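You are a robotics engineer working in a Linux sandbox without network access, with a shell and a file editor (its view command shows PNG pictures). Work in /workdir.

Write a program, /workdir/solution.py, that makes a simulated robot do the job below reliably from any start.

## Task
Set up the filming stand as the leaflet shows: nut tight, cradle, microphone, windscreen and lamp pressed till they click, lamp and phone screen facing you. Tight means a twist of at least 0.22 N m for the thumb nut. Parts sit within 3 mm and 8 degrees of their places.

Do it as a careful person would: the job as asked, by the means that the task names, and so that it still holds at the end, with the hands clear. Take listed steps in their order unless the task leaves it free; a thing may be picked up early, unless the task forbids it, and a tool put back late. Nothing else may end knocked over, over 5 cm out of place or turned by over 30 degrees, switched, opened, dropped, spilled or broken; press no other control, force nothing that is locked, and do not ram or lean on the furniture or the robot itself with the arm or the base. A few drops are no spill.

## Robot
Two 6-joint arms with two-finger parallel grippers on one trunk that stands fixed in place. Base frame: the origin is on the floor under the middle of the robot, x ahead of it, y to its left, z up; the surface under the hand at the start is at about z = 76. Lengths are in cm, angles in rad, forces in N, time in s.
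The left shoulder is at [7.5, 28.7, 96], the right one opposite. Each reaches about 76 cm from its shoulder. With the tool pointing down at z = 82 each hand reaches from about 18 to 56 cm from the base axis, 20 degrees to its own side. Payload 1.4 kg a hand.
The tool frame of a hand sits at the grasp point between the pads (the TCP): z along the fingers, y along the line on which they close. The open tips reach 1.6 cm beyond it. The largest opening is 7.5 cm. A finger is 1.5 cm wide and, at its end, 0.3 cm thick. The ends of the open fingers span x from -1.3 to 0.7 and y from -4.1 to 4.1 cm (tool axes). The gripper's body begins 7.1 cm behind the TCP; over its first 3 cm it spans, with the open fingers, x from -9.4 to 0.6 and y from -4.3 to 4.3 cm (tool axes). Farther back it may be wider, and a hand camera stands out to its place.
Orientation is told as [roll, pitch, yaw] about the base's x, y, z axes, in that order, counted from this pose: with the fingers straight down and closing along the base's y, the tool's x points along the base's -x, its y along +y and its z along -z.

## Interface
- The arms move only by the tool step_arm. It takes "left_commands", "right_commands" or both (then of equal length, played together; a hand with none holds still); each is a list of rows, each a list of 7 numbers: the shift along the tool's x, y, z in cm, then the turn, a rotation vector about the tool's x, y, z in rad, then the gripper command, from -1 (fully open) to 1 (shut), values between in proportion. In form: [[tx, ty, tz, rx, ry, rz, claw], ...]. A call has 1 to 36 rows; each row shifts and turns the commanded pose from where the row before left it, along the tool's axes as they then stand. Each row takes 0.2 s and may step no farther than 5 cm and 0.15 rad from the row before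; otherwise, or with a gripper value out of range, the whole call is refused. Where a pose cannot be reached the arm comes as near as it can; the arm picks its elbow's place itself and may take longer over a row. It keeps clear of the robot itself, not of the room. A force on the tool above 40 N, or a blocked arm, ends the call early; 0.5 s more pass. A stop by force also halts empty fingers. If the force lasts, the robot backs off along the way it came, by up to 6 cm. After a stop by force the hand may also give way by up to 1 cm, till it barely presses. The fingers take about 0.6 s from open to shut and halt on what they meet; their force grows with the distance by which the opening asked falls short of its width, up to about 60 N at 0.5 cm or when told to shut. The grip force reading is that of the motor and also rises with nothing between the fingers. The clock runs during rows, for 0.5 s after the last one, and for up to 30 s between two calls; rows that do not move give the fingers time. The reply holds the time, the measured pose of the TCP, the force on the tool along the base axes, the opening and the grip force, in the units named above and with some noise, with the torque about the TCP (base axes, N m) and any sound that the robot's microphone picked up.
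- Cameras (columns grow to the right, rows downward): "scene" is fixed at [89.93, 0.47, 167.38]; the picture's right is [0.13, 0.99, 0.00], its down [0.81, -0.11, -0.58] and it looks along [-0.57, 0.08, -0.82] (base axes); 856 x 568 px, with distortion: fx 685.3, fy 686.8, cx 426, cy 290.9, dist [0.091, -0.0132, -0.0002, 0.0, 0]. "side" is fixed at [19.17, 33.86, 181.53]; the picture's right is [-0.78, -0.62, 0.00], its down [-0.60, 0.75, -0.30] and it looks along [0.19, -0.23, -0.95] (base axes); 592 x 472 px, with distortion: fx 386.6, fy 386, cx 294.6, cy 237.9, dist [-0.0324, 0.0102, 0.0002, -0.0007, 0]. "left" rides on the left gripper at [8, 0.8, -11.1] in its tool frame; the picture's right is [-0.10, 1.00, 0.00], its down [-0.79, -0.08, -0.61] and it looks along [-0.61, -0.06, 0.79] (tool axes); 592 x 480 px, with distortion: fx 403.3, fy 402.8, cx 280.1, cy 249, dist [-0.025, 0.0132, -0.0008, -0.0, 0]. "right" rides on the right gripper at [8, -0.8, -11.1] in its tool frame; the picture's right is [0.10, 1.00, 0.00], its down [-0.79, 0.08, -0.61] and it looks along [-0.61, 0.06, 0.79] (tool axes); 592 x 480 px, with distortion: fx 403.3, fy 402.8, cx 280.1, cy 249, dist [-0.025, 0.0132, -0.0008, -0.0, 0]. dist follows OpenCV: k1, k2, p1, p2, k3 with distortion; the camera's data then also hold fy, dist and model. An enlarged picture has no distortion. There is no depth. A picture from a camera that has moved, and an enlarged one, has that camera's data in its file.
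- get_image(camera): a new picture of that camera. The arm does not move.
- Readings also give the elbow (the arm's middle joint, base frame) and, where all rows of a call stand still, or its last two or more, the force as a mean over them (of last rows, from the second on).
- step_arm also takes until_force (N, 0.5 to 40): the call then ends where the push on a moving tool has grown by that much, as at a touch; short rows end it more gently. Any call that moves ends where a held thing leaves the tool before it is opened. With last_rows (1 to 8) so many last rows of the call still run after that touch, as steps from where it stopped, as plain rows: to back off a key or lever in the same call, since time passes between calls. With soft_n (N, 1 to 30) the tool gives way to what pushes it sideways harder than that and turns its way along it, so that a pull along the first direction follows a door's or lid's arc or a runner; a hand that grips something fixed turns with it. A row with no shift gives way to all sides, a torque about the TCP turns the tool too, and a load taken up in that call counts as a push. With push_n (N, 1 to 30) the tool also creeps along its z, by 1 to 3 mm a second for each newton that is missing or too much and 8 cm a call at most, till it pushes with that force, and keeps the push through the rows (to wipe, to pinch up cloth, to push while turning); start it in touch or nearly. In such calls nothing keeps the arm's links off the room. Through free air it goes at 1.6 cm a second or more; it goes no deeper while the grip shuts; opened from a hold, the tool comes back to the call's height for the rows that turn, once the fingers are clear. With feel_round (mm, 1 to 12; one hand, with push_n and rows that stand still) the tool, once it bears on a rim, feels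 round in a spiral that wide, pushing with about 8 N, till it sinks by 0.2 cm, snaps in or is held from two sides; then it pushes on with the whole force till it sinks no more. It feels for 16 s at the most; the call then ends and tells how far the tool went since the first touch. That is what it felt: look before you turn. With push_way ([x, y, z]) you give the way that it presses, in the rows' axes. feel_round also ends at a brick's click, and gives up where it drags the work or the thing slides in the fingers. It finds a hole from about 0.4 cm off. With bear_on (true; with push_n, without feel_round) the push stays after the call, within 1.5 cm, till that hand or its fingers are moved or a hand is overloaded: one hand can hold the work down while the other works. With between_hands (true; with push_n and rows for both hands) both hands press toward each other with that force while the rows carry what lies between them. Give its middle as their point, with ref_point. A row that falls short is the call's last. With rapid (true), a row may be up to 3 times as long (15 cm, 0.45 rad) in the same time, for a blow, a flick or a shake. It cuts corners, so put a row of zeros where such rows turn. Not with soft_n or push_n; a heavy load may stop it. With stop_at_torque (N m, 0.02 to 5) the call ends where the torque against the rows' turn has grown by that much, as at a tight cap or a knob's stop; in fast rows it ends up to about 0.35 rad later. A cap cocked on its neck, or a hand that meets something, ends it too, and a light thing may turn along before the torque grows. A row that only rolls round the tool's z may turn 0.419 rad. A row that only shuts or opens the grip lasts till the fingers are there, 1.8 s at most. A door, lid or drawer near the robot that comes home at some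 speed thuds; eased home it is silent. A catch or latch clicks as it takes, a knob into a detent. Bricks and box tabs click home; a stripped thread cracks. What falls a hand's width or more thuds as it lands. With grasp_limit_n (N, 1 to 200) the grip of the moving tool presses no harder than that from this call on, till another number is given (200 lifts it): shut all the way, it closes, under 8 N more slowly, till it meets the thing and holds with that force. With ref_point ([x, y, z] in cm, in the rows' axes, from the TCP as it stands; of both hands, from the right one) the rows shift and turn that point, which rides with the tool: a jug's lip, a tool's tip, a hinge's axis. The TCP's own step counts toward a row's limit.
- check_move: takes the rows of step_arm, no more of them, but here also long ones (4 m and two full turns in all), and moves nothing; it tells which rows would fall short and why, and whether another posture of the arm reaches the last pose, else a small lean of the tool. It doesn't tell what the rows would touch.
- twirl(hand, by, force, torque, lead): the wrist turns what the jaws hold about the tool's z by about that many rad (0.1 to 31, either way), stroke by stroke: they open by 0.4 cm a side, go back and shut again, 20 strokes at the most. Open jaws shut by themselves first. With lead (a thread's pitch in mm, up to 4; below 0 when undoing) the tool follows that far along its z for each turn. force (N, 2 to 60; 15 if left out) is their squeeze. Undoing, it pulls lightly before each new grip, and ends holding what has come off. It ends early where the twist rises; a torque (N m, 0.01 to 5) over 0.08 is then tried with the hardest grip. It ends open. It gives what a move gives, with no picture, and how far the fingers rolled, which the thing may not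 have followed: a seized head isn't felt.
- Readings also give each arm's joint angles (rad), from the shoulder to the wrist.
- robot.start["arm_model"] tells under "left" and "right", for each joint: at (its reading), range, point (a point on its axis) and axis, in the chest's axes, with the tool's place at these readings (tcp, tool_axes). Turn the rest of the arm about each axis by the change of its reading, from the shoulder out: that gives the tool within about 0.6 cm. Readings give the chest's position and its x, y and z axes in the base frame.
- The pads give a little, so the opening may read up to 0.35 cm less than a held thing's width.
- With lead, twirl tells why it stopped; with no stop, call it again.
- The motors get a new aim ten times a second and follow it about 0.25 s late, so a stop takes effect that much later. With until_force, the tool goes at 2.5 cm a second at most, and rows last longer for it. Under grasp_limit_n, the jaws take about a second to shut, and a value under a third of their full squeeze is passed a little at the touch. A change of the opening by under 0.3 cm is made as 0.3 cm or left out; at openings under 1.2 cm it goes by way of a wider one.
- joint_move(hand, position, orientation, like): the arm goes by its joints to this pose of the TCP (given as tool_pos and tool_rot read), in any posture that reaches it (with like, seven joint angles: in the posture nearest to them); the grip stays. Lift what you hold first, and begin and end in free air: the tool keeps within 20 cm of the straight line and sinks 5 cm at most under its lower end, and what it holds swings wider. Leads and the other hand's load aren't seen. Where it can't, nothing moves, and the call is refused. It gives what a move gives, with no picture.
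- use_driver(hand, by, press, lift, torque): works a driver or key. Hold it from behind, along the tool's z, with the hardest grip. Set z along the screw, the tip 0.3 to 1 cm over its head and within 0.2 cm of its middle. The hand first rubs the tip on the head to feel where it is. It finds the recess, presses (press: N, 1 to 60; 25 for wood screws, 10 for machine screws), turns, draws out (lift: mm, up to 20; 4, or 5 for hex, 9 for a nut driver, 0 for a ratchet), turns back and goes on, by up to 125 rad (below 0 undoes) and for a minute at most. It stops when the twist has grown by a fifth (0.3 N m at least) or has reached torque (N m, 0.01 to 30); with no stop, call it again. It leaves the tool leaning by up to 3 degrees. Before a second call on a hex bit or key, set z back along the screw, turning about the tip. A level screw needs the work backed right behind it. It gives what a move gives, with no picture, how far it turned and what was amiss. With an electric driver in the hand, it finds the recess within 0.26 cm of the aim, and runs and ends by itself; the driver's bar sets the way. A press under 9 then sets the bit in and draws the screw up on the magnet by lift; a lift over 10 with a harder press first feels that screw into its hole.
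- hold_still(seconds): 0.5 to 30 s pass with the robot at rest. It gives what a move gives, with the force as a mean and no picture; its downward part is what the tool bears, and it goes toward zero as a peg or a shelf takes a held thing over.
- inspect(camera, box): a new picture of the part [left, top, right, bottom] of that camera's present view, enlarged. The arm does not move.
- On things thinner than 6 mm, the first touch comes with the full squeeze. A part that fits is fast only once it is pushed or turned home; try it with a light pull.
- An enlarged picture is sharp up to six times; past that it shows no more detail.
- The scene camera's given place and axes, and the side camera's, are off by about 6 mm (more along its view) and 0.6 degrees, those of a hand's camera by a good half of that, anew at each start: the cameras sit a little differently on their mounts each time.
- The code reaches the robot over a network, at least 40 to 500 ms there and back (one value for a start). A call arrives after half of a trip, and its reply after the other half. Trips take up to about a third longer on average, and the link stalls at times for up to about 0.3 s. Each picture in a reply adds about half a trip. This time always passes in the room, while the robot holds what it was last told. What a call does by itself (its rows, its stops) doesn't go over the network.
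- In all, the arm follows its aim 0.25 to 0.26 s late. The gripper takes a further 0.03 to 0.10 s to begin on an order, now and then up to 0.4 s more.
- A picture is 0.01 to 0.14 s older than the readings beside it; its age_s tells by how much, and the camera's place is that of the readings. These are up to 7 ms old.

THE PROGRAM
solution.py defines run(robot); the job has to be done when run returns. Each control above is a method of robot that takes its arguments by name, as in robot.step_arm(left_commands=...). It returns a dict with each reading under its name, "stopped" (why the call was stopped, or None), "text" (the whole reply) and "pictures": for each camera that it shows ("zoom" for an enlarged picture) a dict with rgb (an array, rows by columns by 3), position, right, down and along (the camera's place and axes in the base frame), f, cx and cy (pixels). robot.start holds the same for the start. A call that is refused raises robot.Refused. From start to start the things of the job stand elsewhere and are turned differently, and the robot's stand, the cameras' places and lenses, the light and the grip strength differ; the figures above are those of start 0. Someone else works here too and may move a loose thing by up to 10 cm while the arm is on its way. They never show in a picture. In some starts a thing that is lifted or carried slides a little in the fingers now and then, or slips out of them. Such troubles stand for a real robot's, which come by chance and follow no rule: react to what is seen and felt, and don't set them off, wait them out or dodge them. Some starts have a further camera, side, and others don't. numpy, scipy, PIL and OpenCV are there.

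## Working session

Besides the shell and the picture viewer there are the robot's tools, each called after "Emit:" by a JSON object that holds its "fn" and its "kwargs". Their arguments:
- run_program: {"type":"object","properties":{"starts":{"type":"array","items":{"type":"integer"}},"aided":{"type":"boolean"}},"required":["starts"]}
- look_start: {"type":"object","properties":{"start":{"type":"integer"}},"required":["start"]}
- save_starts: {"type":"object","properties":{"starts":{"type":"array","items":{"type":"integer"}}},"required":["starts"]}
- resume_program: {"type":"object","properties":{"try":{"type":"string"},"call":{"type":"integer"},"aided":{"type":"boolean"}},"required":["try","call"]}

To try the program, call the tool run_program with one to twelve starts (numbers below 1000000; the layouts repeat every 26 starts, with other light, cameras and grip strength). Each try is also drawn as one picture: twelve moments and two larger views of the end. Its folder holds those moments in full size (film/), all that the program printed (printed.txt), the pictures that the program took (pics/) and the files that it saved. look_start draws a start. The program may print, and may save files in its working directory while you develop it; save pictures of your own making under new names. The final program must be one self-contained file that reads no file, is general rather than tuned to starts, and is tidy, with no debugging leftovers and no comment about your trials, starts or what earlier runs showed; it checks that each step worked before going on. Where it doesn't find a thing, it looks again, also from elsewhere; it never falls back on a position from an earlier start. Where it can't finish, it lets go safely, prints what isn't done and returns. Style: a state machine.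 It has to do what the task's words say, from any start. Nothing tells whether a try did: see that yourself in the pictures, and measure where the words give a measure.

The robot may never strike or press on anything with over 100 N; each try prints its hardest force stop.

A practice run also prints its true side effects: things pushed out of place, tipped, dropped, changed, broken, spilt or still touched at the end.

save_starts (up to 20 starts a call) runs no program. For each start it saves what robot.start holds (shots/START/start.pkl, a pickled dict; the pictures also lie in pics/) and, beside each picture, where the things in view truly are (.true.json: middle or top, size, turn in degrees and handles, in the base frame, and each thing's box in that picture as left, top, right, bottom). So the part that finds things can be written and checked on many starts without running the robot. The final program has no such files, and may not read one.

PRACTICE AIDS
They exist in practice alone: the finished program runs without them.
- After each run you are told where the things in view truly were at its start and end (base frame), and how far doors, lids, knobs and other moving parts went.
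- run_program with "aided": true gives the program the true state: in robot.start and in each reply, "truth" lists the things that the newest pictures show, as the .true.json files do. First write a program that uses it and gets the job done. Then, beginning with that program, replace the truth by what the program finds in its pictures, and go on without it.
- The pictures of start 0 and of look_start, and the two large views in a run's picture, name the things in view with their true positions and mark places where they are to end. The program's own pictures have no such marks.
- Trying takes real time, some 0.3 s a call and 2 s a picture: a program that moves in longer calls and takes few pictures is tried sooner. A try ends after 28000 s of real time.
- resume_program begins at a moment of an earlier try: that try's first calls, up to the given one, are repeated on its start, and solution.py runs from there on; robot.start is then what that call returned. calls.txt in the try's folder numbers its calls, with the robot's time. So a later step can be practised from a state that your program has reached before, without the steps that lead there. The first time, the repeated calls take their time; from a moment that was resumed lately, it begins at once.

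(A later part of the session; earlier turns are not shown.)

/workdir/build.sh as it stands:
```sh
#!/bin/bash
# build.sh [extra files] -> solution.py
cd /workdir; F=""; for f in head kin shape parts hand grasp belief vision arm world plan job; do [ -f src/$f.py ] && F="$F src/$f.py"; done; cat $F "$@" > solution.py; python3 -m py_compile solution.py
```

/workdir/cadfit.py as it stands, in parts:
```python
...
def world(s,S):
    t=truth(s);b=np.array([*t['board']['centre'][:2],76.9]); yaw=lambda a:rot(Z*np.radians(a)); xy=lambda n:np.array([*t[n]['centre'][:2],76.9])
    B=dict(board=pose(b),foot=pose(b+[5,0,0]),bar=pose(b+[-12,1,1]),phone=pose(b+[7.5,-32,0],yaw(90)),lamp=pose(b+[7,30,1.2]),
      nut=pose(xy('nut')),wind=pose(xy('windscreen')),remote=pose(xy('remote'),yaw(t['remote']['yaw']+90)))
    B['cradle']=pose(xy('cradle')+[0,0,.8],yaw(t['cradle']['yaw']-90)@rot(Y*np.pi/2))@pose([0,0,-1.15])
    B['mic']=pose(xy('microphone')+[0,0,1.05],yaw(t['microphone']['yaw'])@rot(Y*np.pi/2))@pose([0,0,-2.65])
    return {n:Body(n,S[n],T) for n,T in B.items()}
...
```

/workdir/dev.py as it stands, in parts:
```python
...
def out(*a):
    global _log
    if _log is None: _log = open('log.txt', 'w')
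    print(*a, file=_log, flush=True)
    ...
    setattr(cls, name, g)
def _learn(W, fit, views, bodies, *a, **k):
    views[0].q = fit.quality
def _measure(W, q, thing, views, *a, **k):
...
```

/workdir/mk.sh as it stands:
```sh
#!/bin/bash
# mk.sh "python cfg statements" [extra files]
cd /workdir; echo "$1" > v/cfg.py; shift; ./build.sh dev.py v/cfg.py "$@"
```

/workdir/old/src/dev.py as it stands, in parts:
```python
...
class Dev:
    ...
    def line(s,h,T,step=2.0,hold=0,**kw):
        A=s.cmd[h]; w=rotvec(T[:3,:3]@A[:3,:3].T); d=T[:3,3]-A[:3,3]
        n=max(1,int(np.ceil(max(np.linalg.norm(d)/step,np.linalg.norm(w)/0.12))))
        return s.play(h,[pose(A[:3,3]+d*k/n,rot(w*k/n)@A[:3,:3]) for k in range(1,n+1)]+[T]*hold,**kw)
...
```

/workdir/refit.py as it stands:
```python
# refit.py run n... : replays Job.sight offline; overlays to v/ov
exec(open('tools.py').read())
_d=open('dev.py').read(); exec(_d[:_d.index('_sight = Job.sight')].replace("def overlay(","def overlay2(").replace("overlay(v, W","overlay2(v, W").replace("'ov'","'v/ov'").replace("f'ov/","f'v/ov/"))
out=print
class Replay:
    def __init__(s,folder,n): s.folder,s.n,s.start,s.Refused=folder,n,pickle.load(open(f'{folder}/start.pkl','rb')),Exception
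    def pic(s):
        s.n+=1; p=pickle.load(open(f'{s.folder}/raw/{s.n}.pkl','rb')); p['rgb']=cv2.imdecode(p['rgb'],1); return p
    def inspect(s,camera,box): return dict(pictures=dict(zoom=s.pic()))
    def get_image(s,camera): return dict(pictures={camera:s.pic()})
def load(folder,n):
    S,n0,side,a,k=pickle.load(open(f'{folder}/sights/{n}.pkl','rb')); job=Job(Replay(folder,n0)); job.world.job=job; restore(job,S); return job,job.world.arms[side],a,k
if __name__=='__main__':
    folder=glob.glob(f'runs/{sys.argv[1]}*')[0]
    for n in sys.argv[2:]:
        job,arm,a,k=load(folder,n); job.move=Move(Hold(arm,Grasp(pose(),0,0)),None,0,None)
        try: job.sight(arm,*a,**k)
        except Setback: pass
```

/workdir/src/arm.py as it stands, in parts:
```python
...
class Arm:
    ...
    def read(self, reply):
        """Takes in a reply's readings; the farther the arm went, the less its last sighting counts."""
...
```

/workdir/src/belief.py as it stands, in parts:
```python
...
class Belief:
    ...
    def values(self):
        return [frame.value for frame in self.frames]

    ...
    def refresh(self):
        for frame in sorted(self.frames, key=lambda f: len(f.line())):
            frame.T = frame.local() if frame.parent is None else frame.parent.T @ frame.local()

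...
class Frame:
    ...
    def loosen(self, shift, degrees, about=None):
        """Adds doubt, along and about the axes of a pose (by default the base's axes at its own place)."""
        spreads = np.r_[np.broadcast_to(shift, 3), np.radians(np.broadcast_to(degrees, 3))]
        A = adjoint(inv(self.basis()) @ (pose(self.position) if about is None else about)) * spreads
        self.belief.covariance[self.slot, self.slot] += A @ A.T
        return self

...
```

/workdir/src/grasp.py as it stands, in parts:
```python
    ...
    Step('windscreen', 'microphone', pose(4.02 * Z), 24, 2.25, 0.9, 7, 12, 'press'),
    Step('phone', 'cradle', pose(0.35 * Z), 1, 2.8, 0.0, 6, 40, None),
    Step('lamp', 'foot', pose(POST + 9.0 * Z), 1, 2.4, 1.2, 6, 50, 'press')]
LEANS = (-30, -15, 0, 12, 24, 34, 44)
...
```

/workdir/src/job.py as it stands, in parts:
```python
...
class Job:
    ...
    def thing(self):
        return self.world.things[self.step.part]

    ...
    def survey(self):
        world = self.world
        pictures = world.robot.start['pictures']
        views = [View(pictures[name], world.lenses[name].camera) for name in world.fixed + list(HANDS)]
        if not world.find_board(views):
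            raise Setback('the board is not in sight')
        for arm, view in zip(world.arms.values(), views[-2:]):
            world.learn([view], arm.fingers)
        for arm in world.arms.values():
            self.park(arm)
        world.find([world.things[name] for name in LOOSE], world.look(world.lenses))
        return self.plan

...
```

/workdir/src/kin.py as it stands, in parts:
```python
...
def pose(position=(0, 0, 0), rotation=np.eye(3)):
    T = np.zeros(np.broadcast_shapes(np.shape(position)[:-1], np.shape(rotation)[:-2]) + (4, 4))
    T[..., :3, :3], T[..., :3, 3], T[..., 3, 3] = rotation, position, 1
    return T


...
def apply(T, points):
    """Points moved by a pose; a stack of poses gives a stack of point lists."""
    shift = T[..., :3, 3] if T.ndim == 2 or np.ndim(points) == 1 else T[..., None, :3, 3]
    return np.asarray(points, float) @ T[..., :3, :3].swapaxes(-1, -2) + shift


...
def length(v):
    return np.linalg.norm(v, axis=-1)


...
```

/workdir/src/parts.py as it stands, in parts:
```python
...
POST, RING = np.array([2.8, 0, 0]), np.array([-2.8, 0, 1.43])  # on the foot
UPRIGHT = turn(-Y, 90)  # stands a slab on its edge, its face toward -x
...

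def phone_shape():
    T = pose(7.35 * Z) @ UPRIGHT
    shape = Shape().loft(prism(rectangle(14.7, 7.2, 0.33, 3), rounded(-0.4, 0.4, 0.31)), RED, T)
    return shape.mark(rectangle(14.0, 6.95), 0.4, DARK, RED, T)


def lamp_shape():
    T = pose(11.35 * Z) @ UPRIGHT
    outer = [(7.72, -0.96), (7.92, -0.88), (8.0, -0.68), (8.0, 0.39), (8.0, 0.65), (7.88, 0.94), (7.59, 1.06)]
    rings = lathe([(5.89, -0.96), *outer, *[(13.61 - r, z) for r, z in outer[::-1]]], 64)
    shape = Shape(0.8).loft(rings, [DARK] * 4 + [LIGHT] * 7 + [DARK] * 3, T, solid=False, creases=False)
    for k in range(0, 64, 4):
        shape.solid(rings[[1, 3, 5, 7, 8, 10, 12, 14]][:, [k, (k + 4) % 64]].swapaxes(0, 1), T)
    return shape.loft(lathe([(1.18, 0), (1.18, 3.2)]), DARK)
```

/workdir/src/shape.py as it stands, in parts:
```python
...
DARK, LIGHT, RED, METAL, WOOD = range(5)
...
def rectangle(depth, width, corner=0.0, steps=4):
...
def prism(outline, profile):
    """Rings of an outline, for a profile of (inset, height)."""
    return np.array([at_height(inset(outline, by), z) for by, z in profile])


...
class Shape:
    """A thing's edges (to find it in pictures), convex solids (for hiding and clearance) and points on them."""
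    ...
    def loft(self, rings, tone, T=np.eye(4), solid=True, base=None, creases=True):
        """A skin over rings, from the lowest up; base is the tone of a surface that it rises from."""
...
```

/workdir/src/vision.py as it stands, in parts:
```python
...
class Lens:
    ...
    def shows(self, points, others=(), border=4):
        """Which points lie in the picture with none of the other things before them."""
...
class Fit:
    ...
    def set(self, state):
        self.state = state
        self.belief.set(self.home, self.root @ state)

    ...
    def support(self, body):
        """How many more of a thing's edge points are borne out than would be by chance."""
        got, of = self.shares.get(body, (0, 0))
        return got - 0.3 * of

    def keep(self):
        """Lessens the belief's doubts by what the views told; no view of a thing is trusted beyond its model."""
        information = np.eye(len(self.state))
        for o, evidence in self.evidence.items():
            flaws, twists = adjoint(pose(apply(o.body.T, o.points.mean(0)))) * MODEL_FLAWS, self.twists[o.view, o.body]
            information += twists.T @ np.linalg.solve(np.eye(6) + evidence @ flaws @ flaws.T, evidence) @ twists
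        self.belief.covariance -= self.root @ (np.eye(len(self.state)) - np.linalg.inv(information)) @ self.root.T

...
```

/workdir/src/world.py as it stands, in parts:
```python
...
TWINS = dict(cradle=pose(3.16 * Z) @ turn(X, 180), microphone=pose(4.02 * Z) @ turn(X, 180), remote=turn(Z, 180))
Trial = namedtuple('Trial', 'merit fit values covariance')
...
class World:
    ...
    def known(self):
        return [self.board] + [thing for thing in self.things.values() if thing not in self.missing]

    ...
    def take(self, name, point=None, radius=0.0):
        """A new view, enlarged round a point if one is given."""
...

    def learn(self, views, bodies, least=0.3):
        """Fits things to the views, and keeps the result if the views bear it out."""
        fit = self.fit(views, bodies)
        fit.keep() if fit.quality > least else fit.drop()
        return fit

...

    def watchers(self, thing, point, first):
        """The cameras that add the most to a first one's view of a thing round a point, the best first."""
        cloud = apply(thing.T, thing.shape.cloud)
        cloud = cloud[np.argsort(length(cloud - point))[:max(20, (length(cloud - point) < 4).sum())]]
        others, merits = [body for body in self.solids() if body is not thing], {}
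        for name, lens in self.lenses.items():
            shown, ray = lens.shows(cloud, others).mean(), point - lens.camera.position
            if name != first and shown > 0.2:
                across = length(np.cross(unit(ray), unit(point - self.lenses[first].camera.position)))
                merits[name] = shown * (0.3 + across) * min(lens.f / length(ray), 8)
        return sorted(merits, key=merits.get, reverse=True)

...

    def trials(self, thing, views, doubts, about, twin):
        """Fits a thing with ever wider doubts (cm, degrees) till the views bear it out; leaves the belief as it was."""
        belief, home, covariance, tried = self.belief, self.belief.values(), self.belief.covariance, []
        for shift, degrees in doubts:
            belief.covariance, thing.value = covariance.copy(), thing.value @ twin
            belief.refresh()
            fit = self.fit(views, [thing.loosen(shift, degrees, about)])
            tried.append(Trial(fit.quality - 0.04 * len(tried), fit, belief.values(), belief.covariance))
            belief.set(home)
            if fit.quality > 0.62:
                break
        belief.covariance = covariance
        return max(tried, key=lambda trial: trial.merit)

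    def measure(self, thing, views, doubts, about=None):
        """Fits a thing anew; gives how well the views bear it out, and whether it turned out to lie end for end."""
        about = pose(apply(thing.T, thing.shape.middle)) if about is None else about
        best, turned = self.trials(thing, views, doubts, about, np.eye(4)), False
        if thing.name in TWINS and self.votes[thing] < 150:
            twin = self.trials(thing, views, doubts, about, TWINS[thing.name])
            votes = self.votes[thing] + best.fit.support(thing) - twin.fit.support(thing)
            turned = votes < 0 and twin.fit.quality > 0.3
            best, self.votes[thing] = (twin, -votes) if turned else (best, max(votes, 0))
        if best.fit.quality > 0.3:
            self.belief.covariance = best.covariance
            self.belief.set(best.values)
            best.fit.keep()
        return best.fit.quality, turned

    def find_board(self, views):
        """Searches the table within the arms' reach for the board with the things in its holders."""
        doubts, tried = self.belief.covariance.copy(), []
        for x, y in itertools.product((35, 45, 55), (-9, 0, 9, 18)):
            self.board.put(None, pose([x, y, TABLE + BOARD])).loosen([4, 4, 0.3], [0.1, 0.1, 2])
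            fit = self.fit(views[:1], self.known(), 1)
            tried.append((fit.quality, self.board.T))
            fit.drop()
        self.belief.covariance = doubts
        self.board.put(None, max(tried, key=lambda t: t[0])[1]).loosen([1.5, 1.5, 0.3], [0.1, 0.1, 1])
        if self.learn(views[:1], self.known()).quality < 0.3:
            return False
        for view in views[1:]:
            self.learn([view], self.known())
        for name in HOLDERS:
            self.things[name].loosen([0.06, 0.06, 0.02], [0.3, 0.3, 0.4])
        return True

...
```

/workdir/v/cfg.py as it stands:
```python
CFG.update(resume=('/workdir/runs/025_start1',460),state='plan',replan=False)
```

View /workdir/v/m.png

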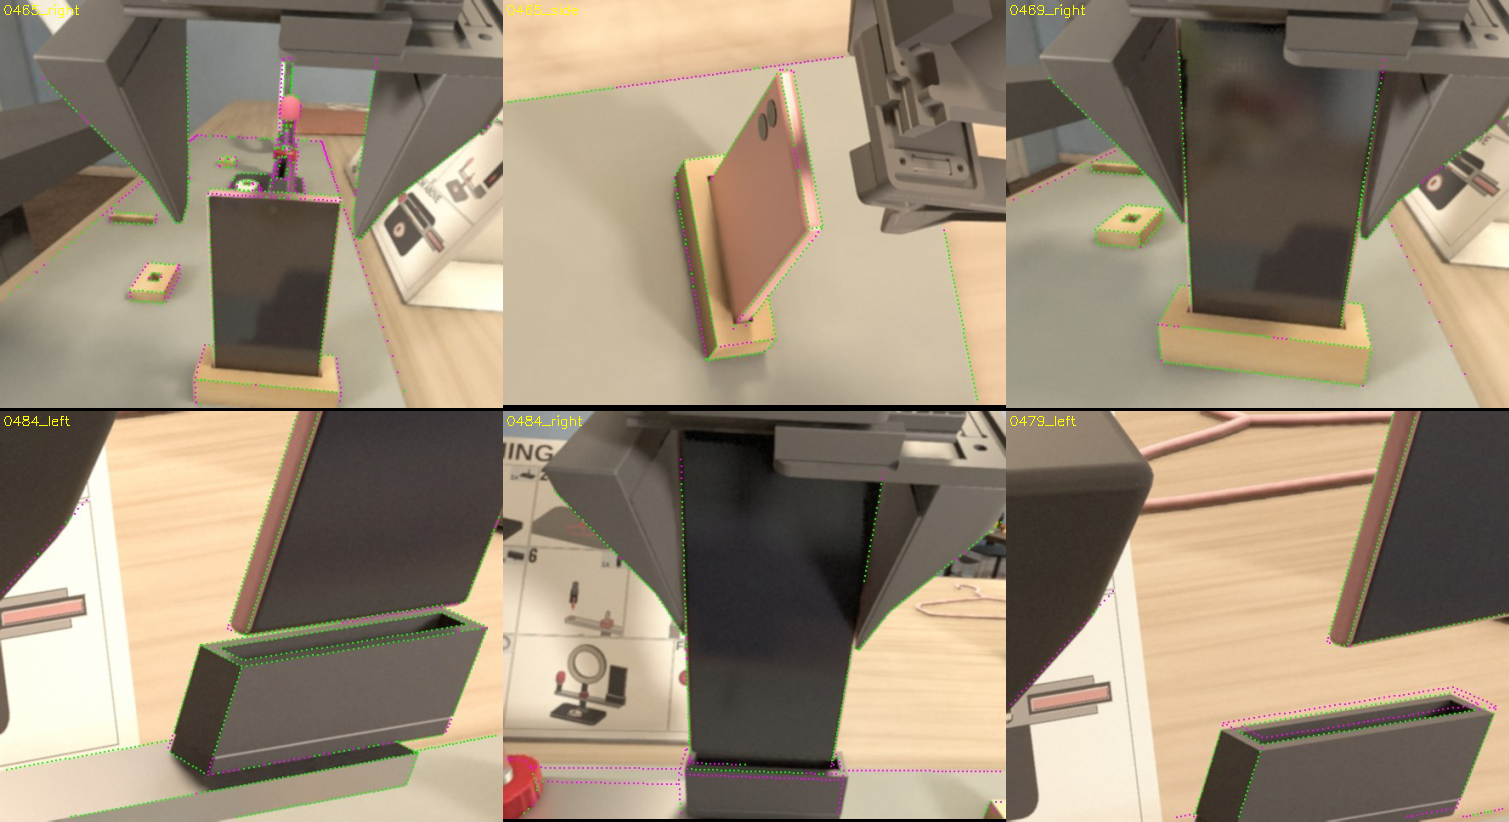

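```bash
cd /workdir && python3 - <<'E'
s=open('src/parts.py').read()
a=s.index("def phone_shape"); b=s.index("def lamp_shape")
s=s[:a]+'''def phone_shape():
    return Shape().loft(prism(rectangle(14.52, 7.0), [(-0.06, -0.26), (0, 0.38), (0.1, 0.38)]), [RED, DARK], pose(7.35 * Z) @ UPRIGHT)


'''+s[b:]
open('src/parts.py','w').write(s)
s=open('src/grasp.py').read()
s=s.replace("pose(0.35 * Z), 1, 2.8, 0.0","pose(0.42 * Z), 1, 2.74, 0.0").replace("pose(POST + 9.0 * Z), 1, 2.4, 1.2","pose(POST + 9.25 * Z), 1, 2.15, 0.9")
open('src/grasp.py','w').write(s)
s=open('src/world.py').read()
a=s.index("    def learn(self"); b=s.index("    def watchers")
s=s[:a]+'''    def trials(self, frame, bodies, views, doubts, about=None, turned=np.eye(4)):
        """Fits things with ever wider doubts (cm, degrees) of a frame, till the views bear them out; changes nothing."""
        belief, home, covariance, tried = self.belief, self.belief.values(), self.belief.covariance, []
        for shift, degrees in doubts:
            belief.covariance, frame.value = covariance.copy(), frame.value @ turned
            belief.refresh()
            frame.loosen(shift, degrees, about)
            fit = self.fit(views, bodies)
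            tried.append(Trial(fit.quality - 0.05 * len(tried), fit, belief.values(), belief.covariance))
            belief.set(home)
            if fit.quality > 0.62:
                break
        belief.covariance = covariance
        return max(tried, key=lambda trial: trial.merit)

    def adopt(self, trial):
        """Takes up a trial's result if the views bear it out."""
        if trial.fit.quality > 0.3:
            self.belief.covariance = trial.covariance
            self.belief.set(trial.values)
            trial.fit.keep()
        return trial.fit.quality

    def learn(self, view, bodies):
        """Ties a view to things that it shows."""
        arm = self.arms.get(view.camera.name)
        doubts = [(0, 0), (0.3, 1.0)] if arm and bodies is not arm.fingers else [(0, 0)]
        return self.adopt(self.trials(arm.hand if arm else view.camera, bodies, [view], doubts))

    def look(self, cameras, point=None, radius=0.0, without=None):
        """New views, each tied to the things that it shows, but for one that may have moved."""
        views = []
        for name in cameras:
            own = name in self.arms and point is not None and length(self.arms[name].hand.position - point) < 18
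            views.append(self.take(name, None if own else point, radius))
            if own:
                self.learn(views[-1], self.arms[name].fingers)
            self.learn(views[-1], [thing for thing in self.known() if without not in thing.line()])
        return views

'''+s[b:]
a=s.index("    def trials(self, thing, views"); b=s.index("    def find_board")
s=s[:a]+'''    def measure(self, thing, views, doubts, about=None):
        """Fits a thing anew; gives how well the views bear it out, and whether it turned out to lie end for end."""
        about = pose(apply(thing.T, thing.shape.middle)) if about is None else about
        best, turned = self.trials(thing, [thing], views, doubts, about), False
        if thing.name in TWINS and self.votes[thing] < 150:
            twin = self.trials(thing, [thing], views, doubts, about, TWINS[thing.name])
            votes = self.votes[thing] + best.fit.support(thing) - twin.fit.support(thing)
            turned = votes < 0 and twin.fit.quality > 0.3
            best, self.votes[thing] = (twin, -votes) if turned else (best, max(votes, 0))
        return self.adopt(best), turned

'''+s[b:]
s=s.replace("if self.learn(views[:1], self.known()).quality < 0.3:","if self.learn(views[0], self.known()) < 0.3:").replace("self.learn([view], self.known())","self.learn(view, self.known())")
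open('src/world.py','w').write(s)
s=open('src/job.py').read()
s=s.replace("world.learn([view], arm.fingers)","world.learn(view, arm.fingers)")
open('src/job.py','w').write(s)
s=open('dev.py').read()
s=s.replace("def _learn(W, fit, views, bodies, *a, **k):\n    views[0].q = fit.quality","def _learn(W, q, view, bodies, *a, **k):\n    view.q = q")
open('dev.py','w').write(s)
E
grep -n "def learn" -B8 -A8 src/world.py | head -5; time python3 refit.py 026 465 469 479 484 492 497 502 513 518 531 536;  python3 mont.py v/m.png 3 0.85 v/ov/0479_* v/ov/0484_*  v/ov/0502_* v/ov/0513_*
```

```text
89-    def adopt(self, trial):
90-        """Takes up a trial's result if the views bear it out."""
91-        if trial.fit.quality > 0.3:
92-            self.belief.covariance = trial.covariance
93-            self.belief.set(trial.values)
  465 see phone 0.61 [right:0.63 side:0.45] togrip [-39.7  -0.2 161.3]mm [  0.4 150.6   1.4]
  469 see phone 0.89 [right:0.66] togrip [-2.6 -0.8 79. ]mm [  0.3 150.1   0. ]
  479 see phone 0.71 [right:0.74 left:0.93] inhand [-2.8 -0.3  1. ]mm [0.3 1.7 5.5] toseat [-11.3  -2.   58.9]mm [0.  2.8 5.4] sd [0.56 0.5  0.47]
  484 see phone 0.67 [right:0.71 left:0.78] inhand [-0.9  0.2 -4. ]mm [0.2 0.6 0.8] toseat [-1.2  3.  26.7]mm [0.5 0.3 0.3] sd [0.42 0.4  0.33]
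  491 see phone 0.72 [right:0.65] inhand [ 1.1  0.7 -0. ]mm [ 0.5 -0.4  0.2] toseat [-1.4  1.9 24.4]mm [ 0.4 -0.4  0.1] sd [0.64 0.47 0.67]
  497 see phone 0.67 [right:0.62 left:0.80] inhand [-0.2  0.7  0. ]mm [0.5 0.3 0.7] toseat [-1.7 -0.9 25.3]mm [-0.4  0.   1. ] sd [0.4  0.38 0.47]
  502 see phone 0.69 [right:0.67] inhand [ 0.8  0.8 -0. ]mm [ 0.5 -0.2  0.2] toseat [ 1.3  1.4 -1.2]mm [ 0.5 -0.4  0.2] sd [0.72 0.46 0.6 ]
  513 see phone 0.87 [right:0.31] toseat [-0.1  0.1 -0. ]mm [0.  0.6 0.2] sd [0.79 0.46 1.  ]
  518 see lamp 0.71 [left:0.00 scene:0.27] togrip [-65.7 -20.7 197.2]mm [-39.7  99.3 -57.3]
  531 see lamp 0.68 [left:0.00 scene:0.59] inhand [-0.5  0.8 -0. ]mm [ 0.3  0.1 -0.2] toseat [-5.3  7.  43.7]mm [1.1 1.5 0.1] sd [0.51 0.85 0.54]
  536 see lamp 0.68 [left:0.00 scene:0.65] inhand [-0.3  0.  -0. ]mm [0.  0.1 0.1] toseat [-1.1  1.2 21.7]mm [0.  0.1 0.2] sd [0.5  0.82 0.54]
real	0m8.230s
user	0m12.263s
sys	0m0.269s
```

View /workdir/v/m.png

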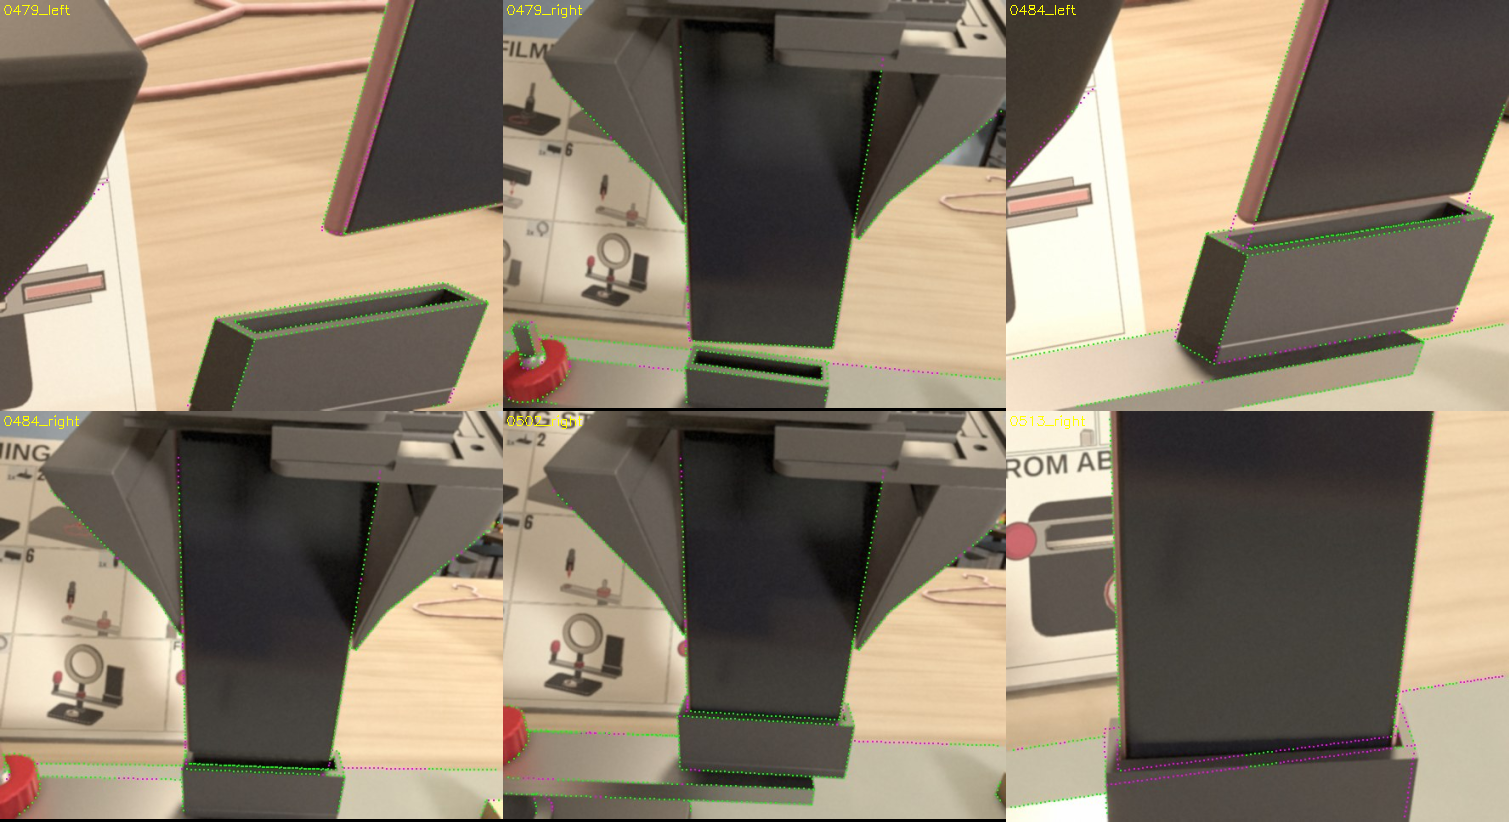

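```bash
cd /workdir && ./mk.sh "pass"
```

```text
(no output)
```

Emit:
{"fn": "run_program", "kwargs": {"starts": [2,3,4,5,6,7]}}

```text
start 2: the program did not end by itself; ended at 16 s after 5 calls; force stops 0; side effects: none; picture: runs/027_start2/film.png
truly, at the start (base frame, cm): shutter remote middle [33.5, -25.1, 77.5], turned 113.0 degrees; cross bar middle [30.0, 9.0, 78.4], turned -90.0 degrees; pink phone middle [49.5, -22.0, 84.2], turned 0.0 degrees; thumb nut middle [53.9, -7.9, 77.6], turned -17.0 degrees; phone cradle middle [42.7, -31.6, 77.7], turned -106.0 degrees; microphone middle [35.1, 33.4, 77.9], turned -85.0 degrees; foam windscreen middle [39.2, 42.0, 78.9], turned -86.0 degrees; small ring lamp middle [49.0, 40.0, 87.6], turned -90.0 degrees; filming stand work board middle [42.0, 10.0, 78.0], turned -90.0 degrees; filming stand foot middle [47.0, 10.0, 82.6], turned -90.0 degrees; leaflet middle [72.0, 10.0, 89.3], turned -90.0 degrees
truly, at the end (base frame, cm): shutter remote middle [33.5, -25.1, 77.5], turned 113.0 degrees; cross bar middle [30.0, 9.0, 78.4], turned -90.0 degrees; pink phone middle [49.5, -22.0, 84.2], turned 0.0 degrees; thumb nut middle [53.9, -7.9, 77.6], turned -17.0 degrees; phone cradle middle [42.7, -31.6, 77.7], turned -106.0 degrees; microphone middle [35.1, 33.4, 77.9], turned -85.0 degrees; foam windscreen middle [39.2, 42.0, 78.9], turned -86.0 degrees; small ring lamp middle [49.0, 40.0, 87.6], turned -90.0 degrees; dragon t-shirt middle [40.4, -65.4, 80.1], its own corners (two of the hem, then the upper outer ends) [[26.9, -61.0, 76.2], [40.5, -63.6, 76.1], [31.9, -73.0, 76.3], [33.5, -57.6, 76.1]], the middle of its top edge [54.4, -66.3, 76.9], 13% lying open; filming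 stand work board middle [42.0, 10.0, 78.0], turned -90.0 degrees; filming stand foot middle [47.0, 10.0, 82.6], turned -90.0 degrees

start 3: the program ran to its end; ended at 1855 s after 953 calls; force stops 0; side effects: none; picture: runs/027_start3/film.png
truly, at the start (base frame, cm): shutter remote middle [33.2, -37.8, 77.5], turned 22.0 degrees; cross bar middle [30.0, -1.0, 78.4], turned -90.0 degrees; pink phone middle [49.5, -32.0, 84.2], turned 0.0 degrees; thumb nut middle [57.0, -9.1, 77.6], turned -57.0 degrees; phone cradle middle [42.3, -41.0, 77.7], turned 93.0 degrees; microphone middle [45.3, 19.4, 77.9], turned 104.0 degrees; foam windscreen middle [31.2, 29.3, 78.9], turned -19.0 degrees; small ring lamp middle [49.0, 30.0, 87.6], turned -90.0 degrees; filming stand work board middle [42.0, 0.0, 78.0], turned -90.0 degrees; filming stand foot middle [47.0, 0.0, 82.6], turned -90.0 degrees
truly, at the end (base frame, cm): shutter remote middle [43.5, -0.2, 78.9], turned -94.0 degrees; cross bar middle [49.1, -2.5, 83.4], turned -90.0 degrees; pink phone middle [49.5, -32.1, 84.2], turned 0.0 degrees; thumb nut middle [49.1, -0.5, 84.6], turned -4.0 degrees; phone cradle middle [49.0, -14.0, 85.1], turned 89.0 degrees; microphone middle [45.8, 19.4, 78.0], turned 14.0 degrees; foam windscreen middle [31.2, 29.2, 78.9], turned -19.0 degrees; small ring lamp middle [49.0, 29.9, 87.6], turned -90.0 degrees
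nut: stopped in row 6 (right hand): the held thing left the tool; the commanded pose is now the measured one
cradle: it does not go into its place
cradle: it does not go into its place
cradle: it does not go into its place
cradle: it does not go into its place
cradle: it does not go into its place
cradle: it did not stay in its place
cradle: it does not go into its place
cradle: it does not go into its place
cradle: it does not go into its place
cradle: it does not go into its place
Not done: cradle, microphone, windscreen, phone, lamp

start 4: the program ran to its end; ended at 376 s after 178 calls; force stops 0; side effects: none; picture: runs/027_start4/film.png
truly, at the start (base frame, cm): shutter remote middle [45.5, -23.2, 77.5], turned -74.0 degrees; cross bar middle [35.0, 9.0, 78.4], turned -90.0 degrees; pink phone middle [54.5, -22.0, 84.2], turned 0.0 degrees; thumb nut middle [34.9, -16.1, 77.6], turned -174.0 degrees; phone cradle middle [53.9, -15.4, 77.7], turned 62.0 degrees; microphone middle [42.2, 32.5, 77.9], turned 3.0 degrees; foam windscreen middle [38.6, 39.5, 78.9], turned 104.0 degrees; small ring lamp middle [54.0, 40.0, 87.6], turned -90.0 degrees; filming stand work board middle [47.0, 10.0, 78.0], turned -90.0 degrees; filming stand foot middle [52.0, 10.0, 82.6], turned -90.0 degrees
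truly, at the end (base frame, cm): shutter remote middle [49.2, 10.0, 78.9], turned -90.0 degrees; cross bar middle [54.9, 8.0, 83.2], turned -90.0 degrees; pink phone middle [54.5, -22.0, 84.2], turned 0.0 degrees; thumb nut middle [54.8, 10.0, 85.4], turned -116.0 degrees; phone cradle middle [53.9, -15.4, 77.7], turned 62.0 degrees; microphone middle [42.2, 33.1, 78.0], turned 93.0 degrees; foam windscreen middle [38.6, 39.5, 78.9], turned 104.0 degrees; small ring lamp middle [54.0, 40.0, 87.6], turned -90.0 degrees; dragon t-shirt middle [45.4, -65.4, 80.1], its own corners (two of the hem, then the upper outer ends) [[31.9, -61.0, 76.2], [45.5, -63.6, 76.1], [36.9, -73.0, 76.3], [38.5, -57.6, 76.1]], the middle of its top edge [59.4, -66.3, 76.9], 13% lying open
nut: it does not show where it was
nut: it is not in sight
nut: it is not in sight
nut: it is not in sight
nut: it is not in sight
nut: it is not in sight
nut: it is not in sight
nut: it is not in sight
nut: it is not in sight
nut: it is not in sight
Not done: nut, cradle, microphone, windscreen, phone, lamp

start 5: the program ran to its end; ended at 932 s after 397 calls; force stops 0; side effects: none; picture: runs/027_start5/film.png
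truly, at the start (base frame, cm): shutter remote middle [45.3, -23.3, 77.5], turned 42.0 degrees; cross bar middle [25.0, 14.0, 78.4], turned -90.0 degrees; pink phone middle [44.5, -17.0, 84.2], turned 0.0 degrees; thumb nut middle [22.9, -19.4, 77.6], turned -106.0 degrees; phone cradle middle [39.8, -9.1, 77.7], turned 60.0 degrees; microphone middle [37.5, 31.6, 77.9], turned 27.0 degrees; foam windscreen middle [33.1, 40.3, 78.9], turned 150.0 degrees; small ring lamp middle [44.0, 45.0, 87.6], turned -90.0 degrees; filming stand work board middle [37.0, 15.0, 78.0], turned -90.0 degrees; filming stand foot middle [42.0, 15.0, 82.6], turned -90.0 degrees; leaflet middle [67.0, 15.0, 89.3], turned -90.0 degrees
truly, at the end (base frame, cm): shutter remote middle [39.2, 15.0, 78.9], turned -90.0 degrees; cross bar middle [44.7, 13.0, 83.4], turned -92.0 degrees; pink phone middle [44.5, -17.0, 84.2], turned 0.0 degrees; thumb nut middle [44.8, 15.0, 84.6], turned -84.0 degrees; phone cradle middle [44.3, 1.4, 85.1], turned 88.0 degrees; microphone middle [27.3, -2.3, 78.0], turned 60.0 degrees; foam windscreen middle [33.1, 40.3, 78.9], turned 150.0 degrees; small ring lamp middle [44.0, 45.0, 87.6], turned -90.0 degrees; dragon t-shirt middle [35.4, -60.4, 80.1], its own corners (two of the hem, then the upper outer ends) [[21.9, -56.0, 76.2], [35.5, -58.6, 76.1], [26.9, -68.0, 76.3], [28.5, -52.6, 76.1]], the middle of its top edge [49.4, -61.3, 76.9], 13% lying open; filming stand work board middle [37.0, 15.0, 78.0], turned -90.0 degrees; filming stand foot middle [42.0, 15.0, 82.6], turned -90.0 degrees
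remote: it does not go into its place
nut: the left hand fell short
cradle: the right hand fell short
microphone: the left hand fell short
microphone: the left hand fell short
microphone: the left hand fell short
microphone: the left hand fell short
microphone: the left hand fell short
microphone: the left hand fell short
microphone: the left hand fell short
microphone: the left hand fell short
microphone: the left hand fell short
microphone: the left hand fell short
Not done: microphone, windscreen, phone, lamp

start 6: the program did not end by itself; ended at 41 s after 6 calls; force stops 0; side effects: none; picture: runs/027_start6/film.png
truly, at the start (base frame, cm): shutter remote middle [31.2, -36.6, 77.5], turned -76.0 degrees; cross bar middle [30.0, -6.0, 78.4], turned -90.0 degrees; pink phone middle [49.5, -37.0, 84.2], turned 0.0 degrees; thumb nut middle [29.8, -25.1, 77.6], turned 100.0 degrees; phone cradle middle [53.0, -23.5, 77.7], turned 84.0 degrees; microphone middle [43.9, 11.9, 77.9], turned 79.0 degrees; foam windscreen middle [27.7, 21.7, 78.9], turned -177.0 degrees; small ring lamp middle [49.0, 25.0, 87.6], turned -90.0 degrees; filming stand work board middle [42.0, -5.0, 78.0], turned -90.0 degrees; filming stand foot middle [47.0, -5.0, 82.6], turned -90.0 degrees
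truly, at the end (base frame, cm): shutter remote middle [31.2, -36.6, 77.5], turned -76.0 degrees; cross bar middle [30.0, -6.0, 78.4], turned -90.0 degrees; pink phone middle [49.5, -37.0, 84.2], turned 0.0 degrees; thumb nut middle [29.8, -25.1, 77.6], turned 100.0 degrees; phone cradle middle [53.0, -23.5, 77.7], turned 84.0 degrees; microphone middle [43.9, 11.9, 77.9], turned 79.0 degrees; foam windscreen middle [27.7, 21.7, 78.9], turned -177.0 degrees; small ring lamp middle [49.0, 25.0, 87.6], turned -90.0 degrees; filming stand work board middle [42.0, -5.0, 78.0], turned -90.0 degrees

start 7: the program did not end by itself; ended at 41 s after 6 calls; force stops 0; side effects: none; picture: runs/027_start7/film.png
truly, at the start (base frame, cm): shutter remote middle [44.6, -29.0, 77.5], turned -147.0 degrees; cross bar middle [35.0, 4.0, 78.4], turned -90.0 degrees; pink phone middle [54.5, -27.0, 84.2], turned 0.0 degrees; thumb nut middle [37.6, -16.4, 77.6], turned 39.0 degrees; phone cradle middle [47.0, -18.3, 77.7], turned -99.0 degrees; microphone middle [39.3, 26.2, 77.9], turned -80.0 degrees; foam windscreen middle [40.4, 31.9, 78.9], turned -109.0 degrees; small ring lamp middle [54.0, 35.0, 87.6], turned -90.0 degrees; filming stand work board middle [47.0, 5.0, 78.0], turned -90.0 degrees; filming stand foot middle [52.0, 5.0, 82.6], turned -90.0 degrees
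truly, at the end (base frame, cm): shutter remote middle [44.6, -29.0, 77.5], turned -147.0 degrees; cross bar middle [35.0, 4.0, 78.4], turned -90.0 degrees; pink phone middle [54.5, -27.0, 84.2], turned 0.0 degrees; thumb nut middle [37.6, -16.4, 77.6], turned 39.0 degrees; phone cradle middle [47.0, -18.3, 77.7], turned -99.0 degrees; microphone middle [39.3, 26.2, 77.9], turned -80.0 degrees; foam windscreen middle [40.4, 31.9, 78.9], turned -109.0 degrees; small ring lamp middle [54.0, 35.0, 87.6], turned -90.0 degrees
```

```bash
cd /workdir; for s in 2 6 7; do echo "--- $s"; ls runs/027_start$s; cat runs/027_start$s/printed.txt | tail -5; cat runs/027_start$s/log.txt | cut -c1-200; tail -3 runs/027_start$s/calls.txt | cut -c1-200; done; for s in 3 4 5; do tail -1 runs/027_start$s/log.txt; stat -c '%y' runs/027_start$s/start.pkl runs/027_start$s/log.txt; done; free -m; nproc
```

```text
--- 2
calls.txt
ck
film
film.png
log.txt
pics
printed.txt
raw
solution.py
start.pkl
== 0 remote survey clock 0 real 0 cpu 0
3 14.9 s get_image
4 15.5 s get_image
5 15.9 s get_image
--- 6
calls.txt
ck
film
film.png
log.txt
pics
printed.txt
raw
solution.py
start.pkl
== 0 remote survey clock 0 real 0 cpu 0
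4 39.5 s get_image
5 40.5 s get_image
6 41.0 s get_image
--- 7
calls.txt
ck
film
film.png
log.txt
pics
printed.txt
raw
solution.py
start.pkl
== 0 remote survey clock 0 real 0 cpu 0
4 16.1 s get_image
5 40.8 s get_image
6 41.1 s get_image
== 953 end clock 1855 real 4612 cpu 348
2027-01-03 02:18:04.522089883 +0000
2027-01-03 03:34:56.703669111 +0000
== 178 end clock 345 real 1256 cpu 164
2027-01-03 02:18:20.887475267 +0000
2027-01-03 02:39:16.575989596 +0000
== 397 end clock 932 real 2118 cpu 243
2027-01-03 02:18:05.047474599 +0000
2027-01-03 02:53:22.975563929 +0000
               total        used        free      shared  buff/cache   available
Mem:            3984         335        3610          13         263        3649
Swap:              0           0           0
2
```

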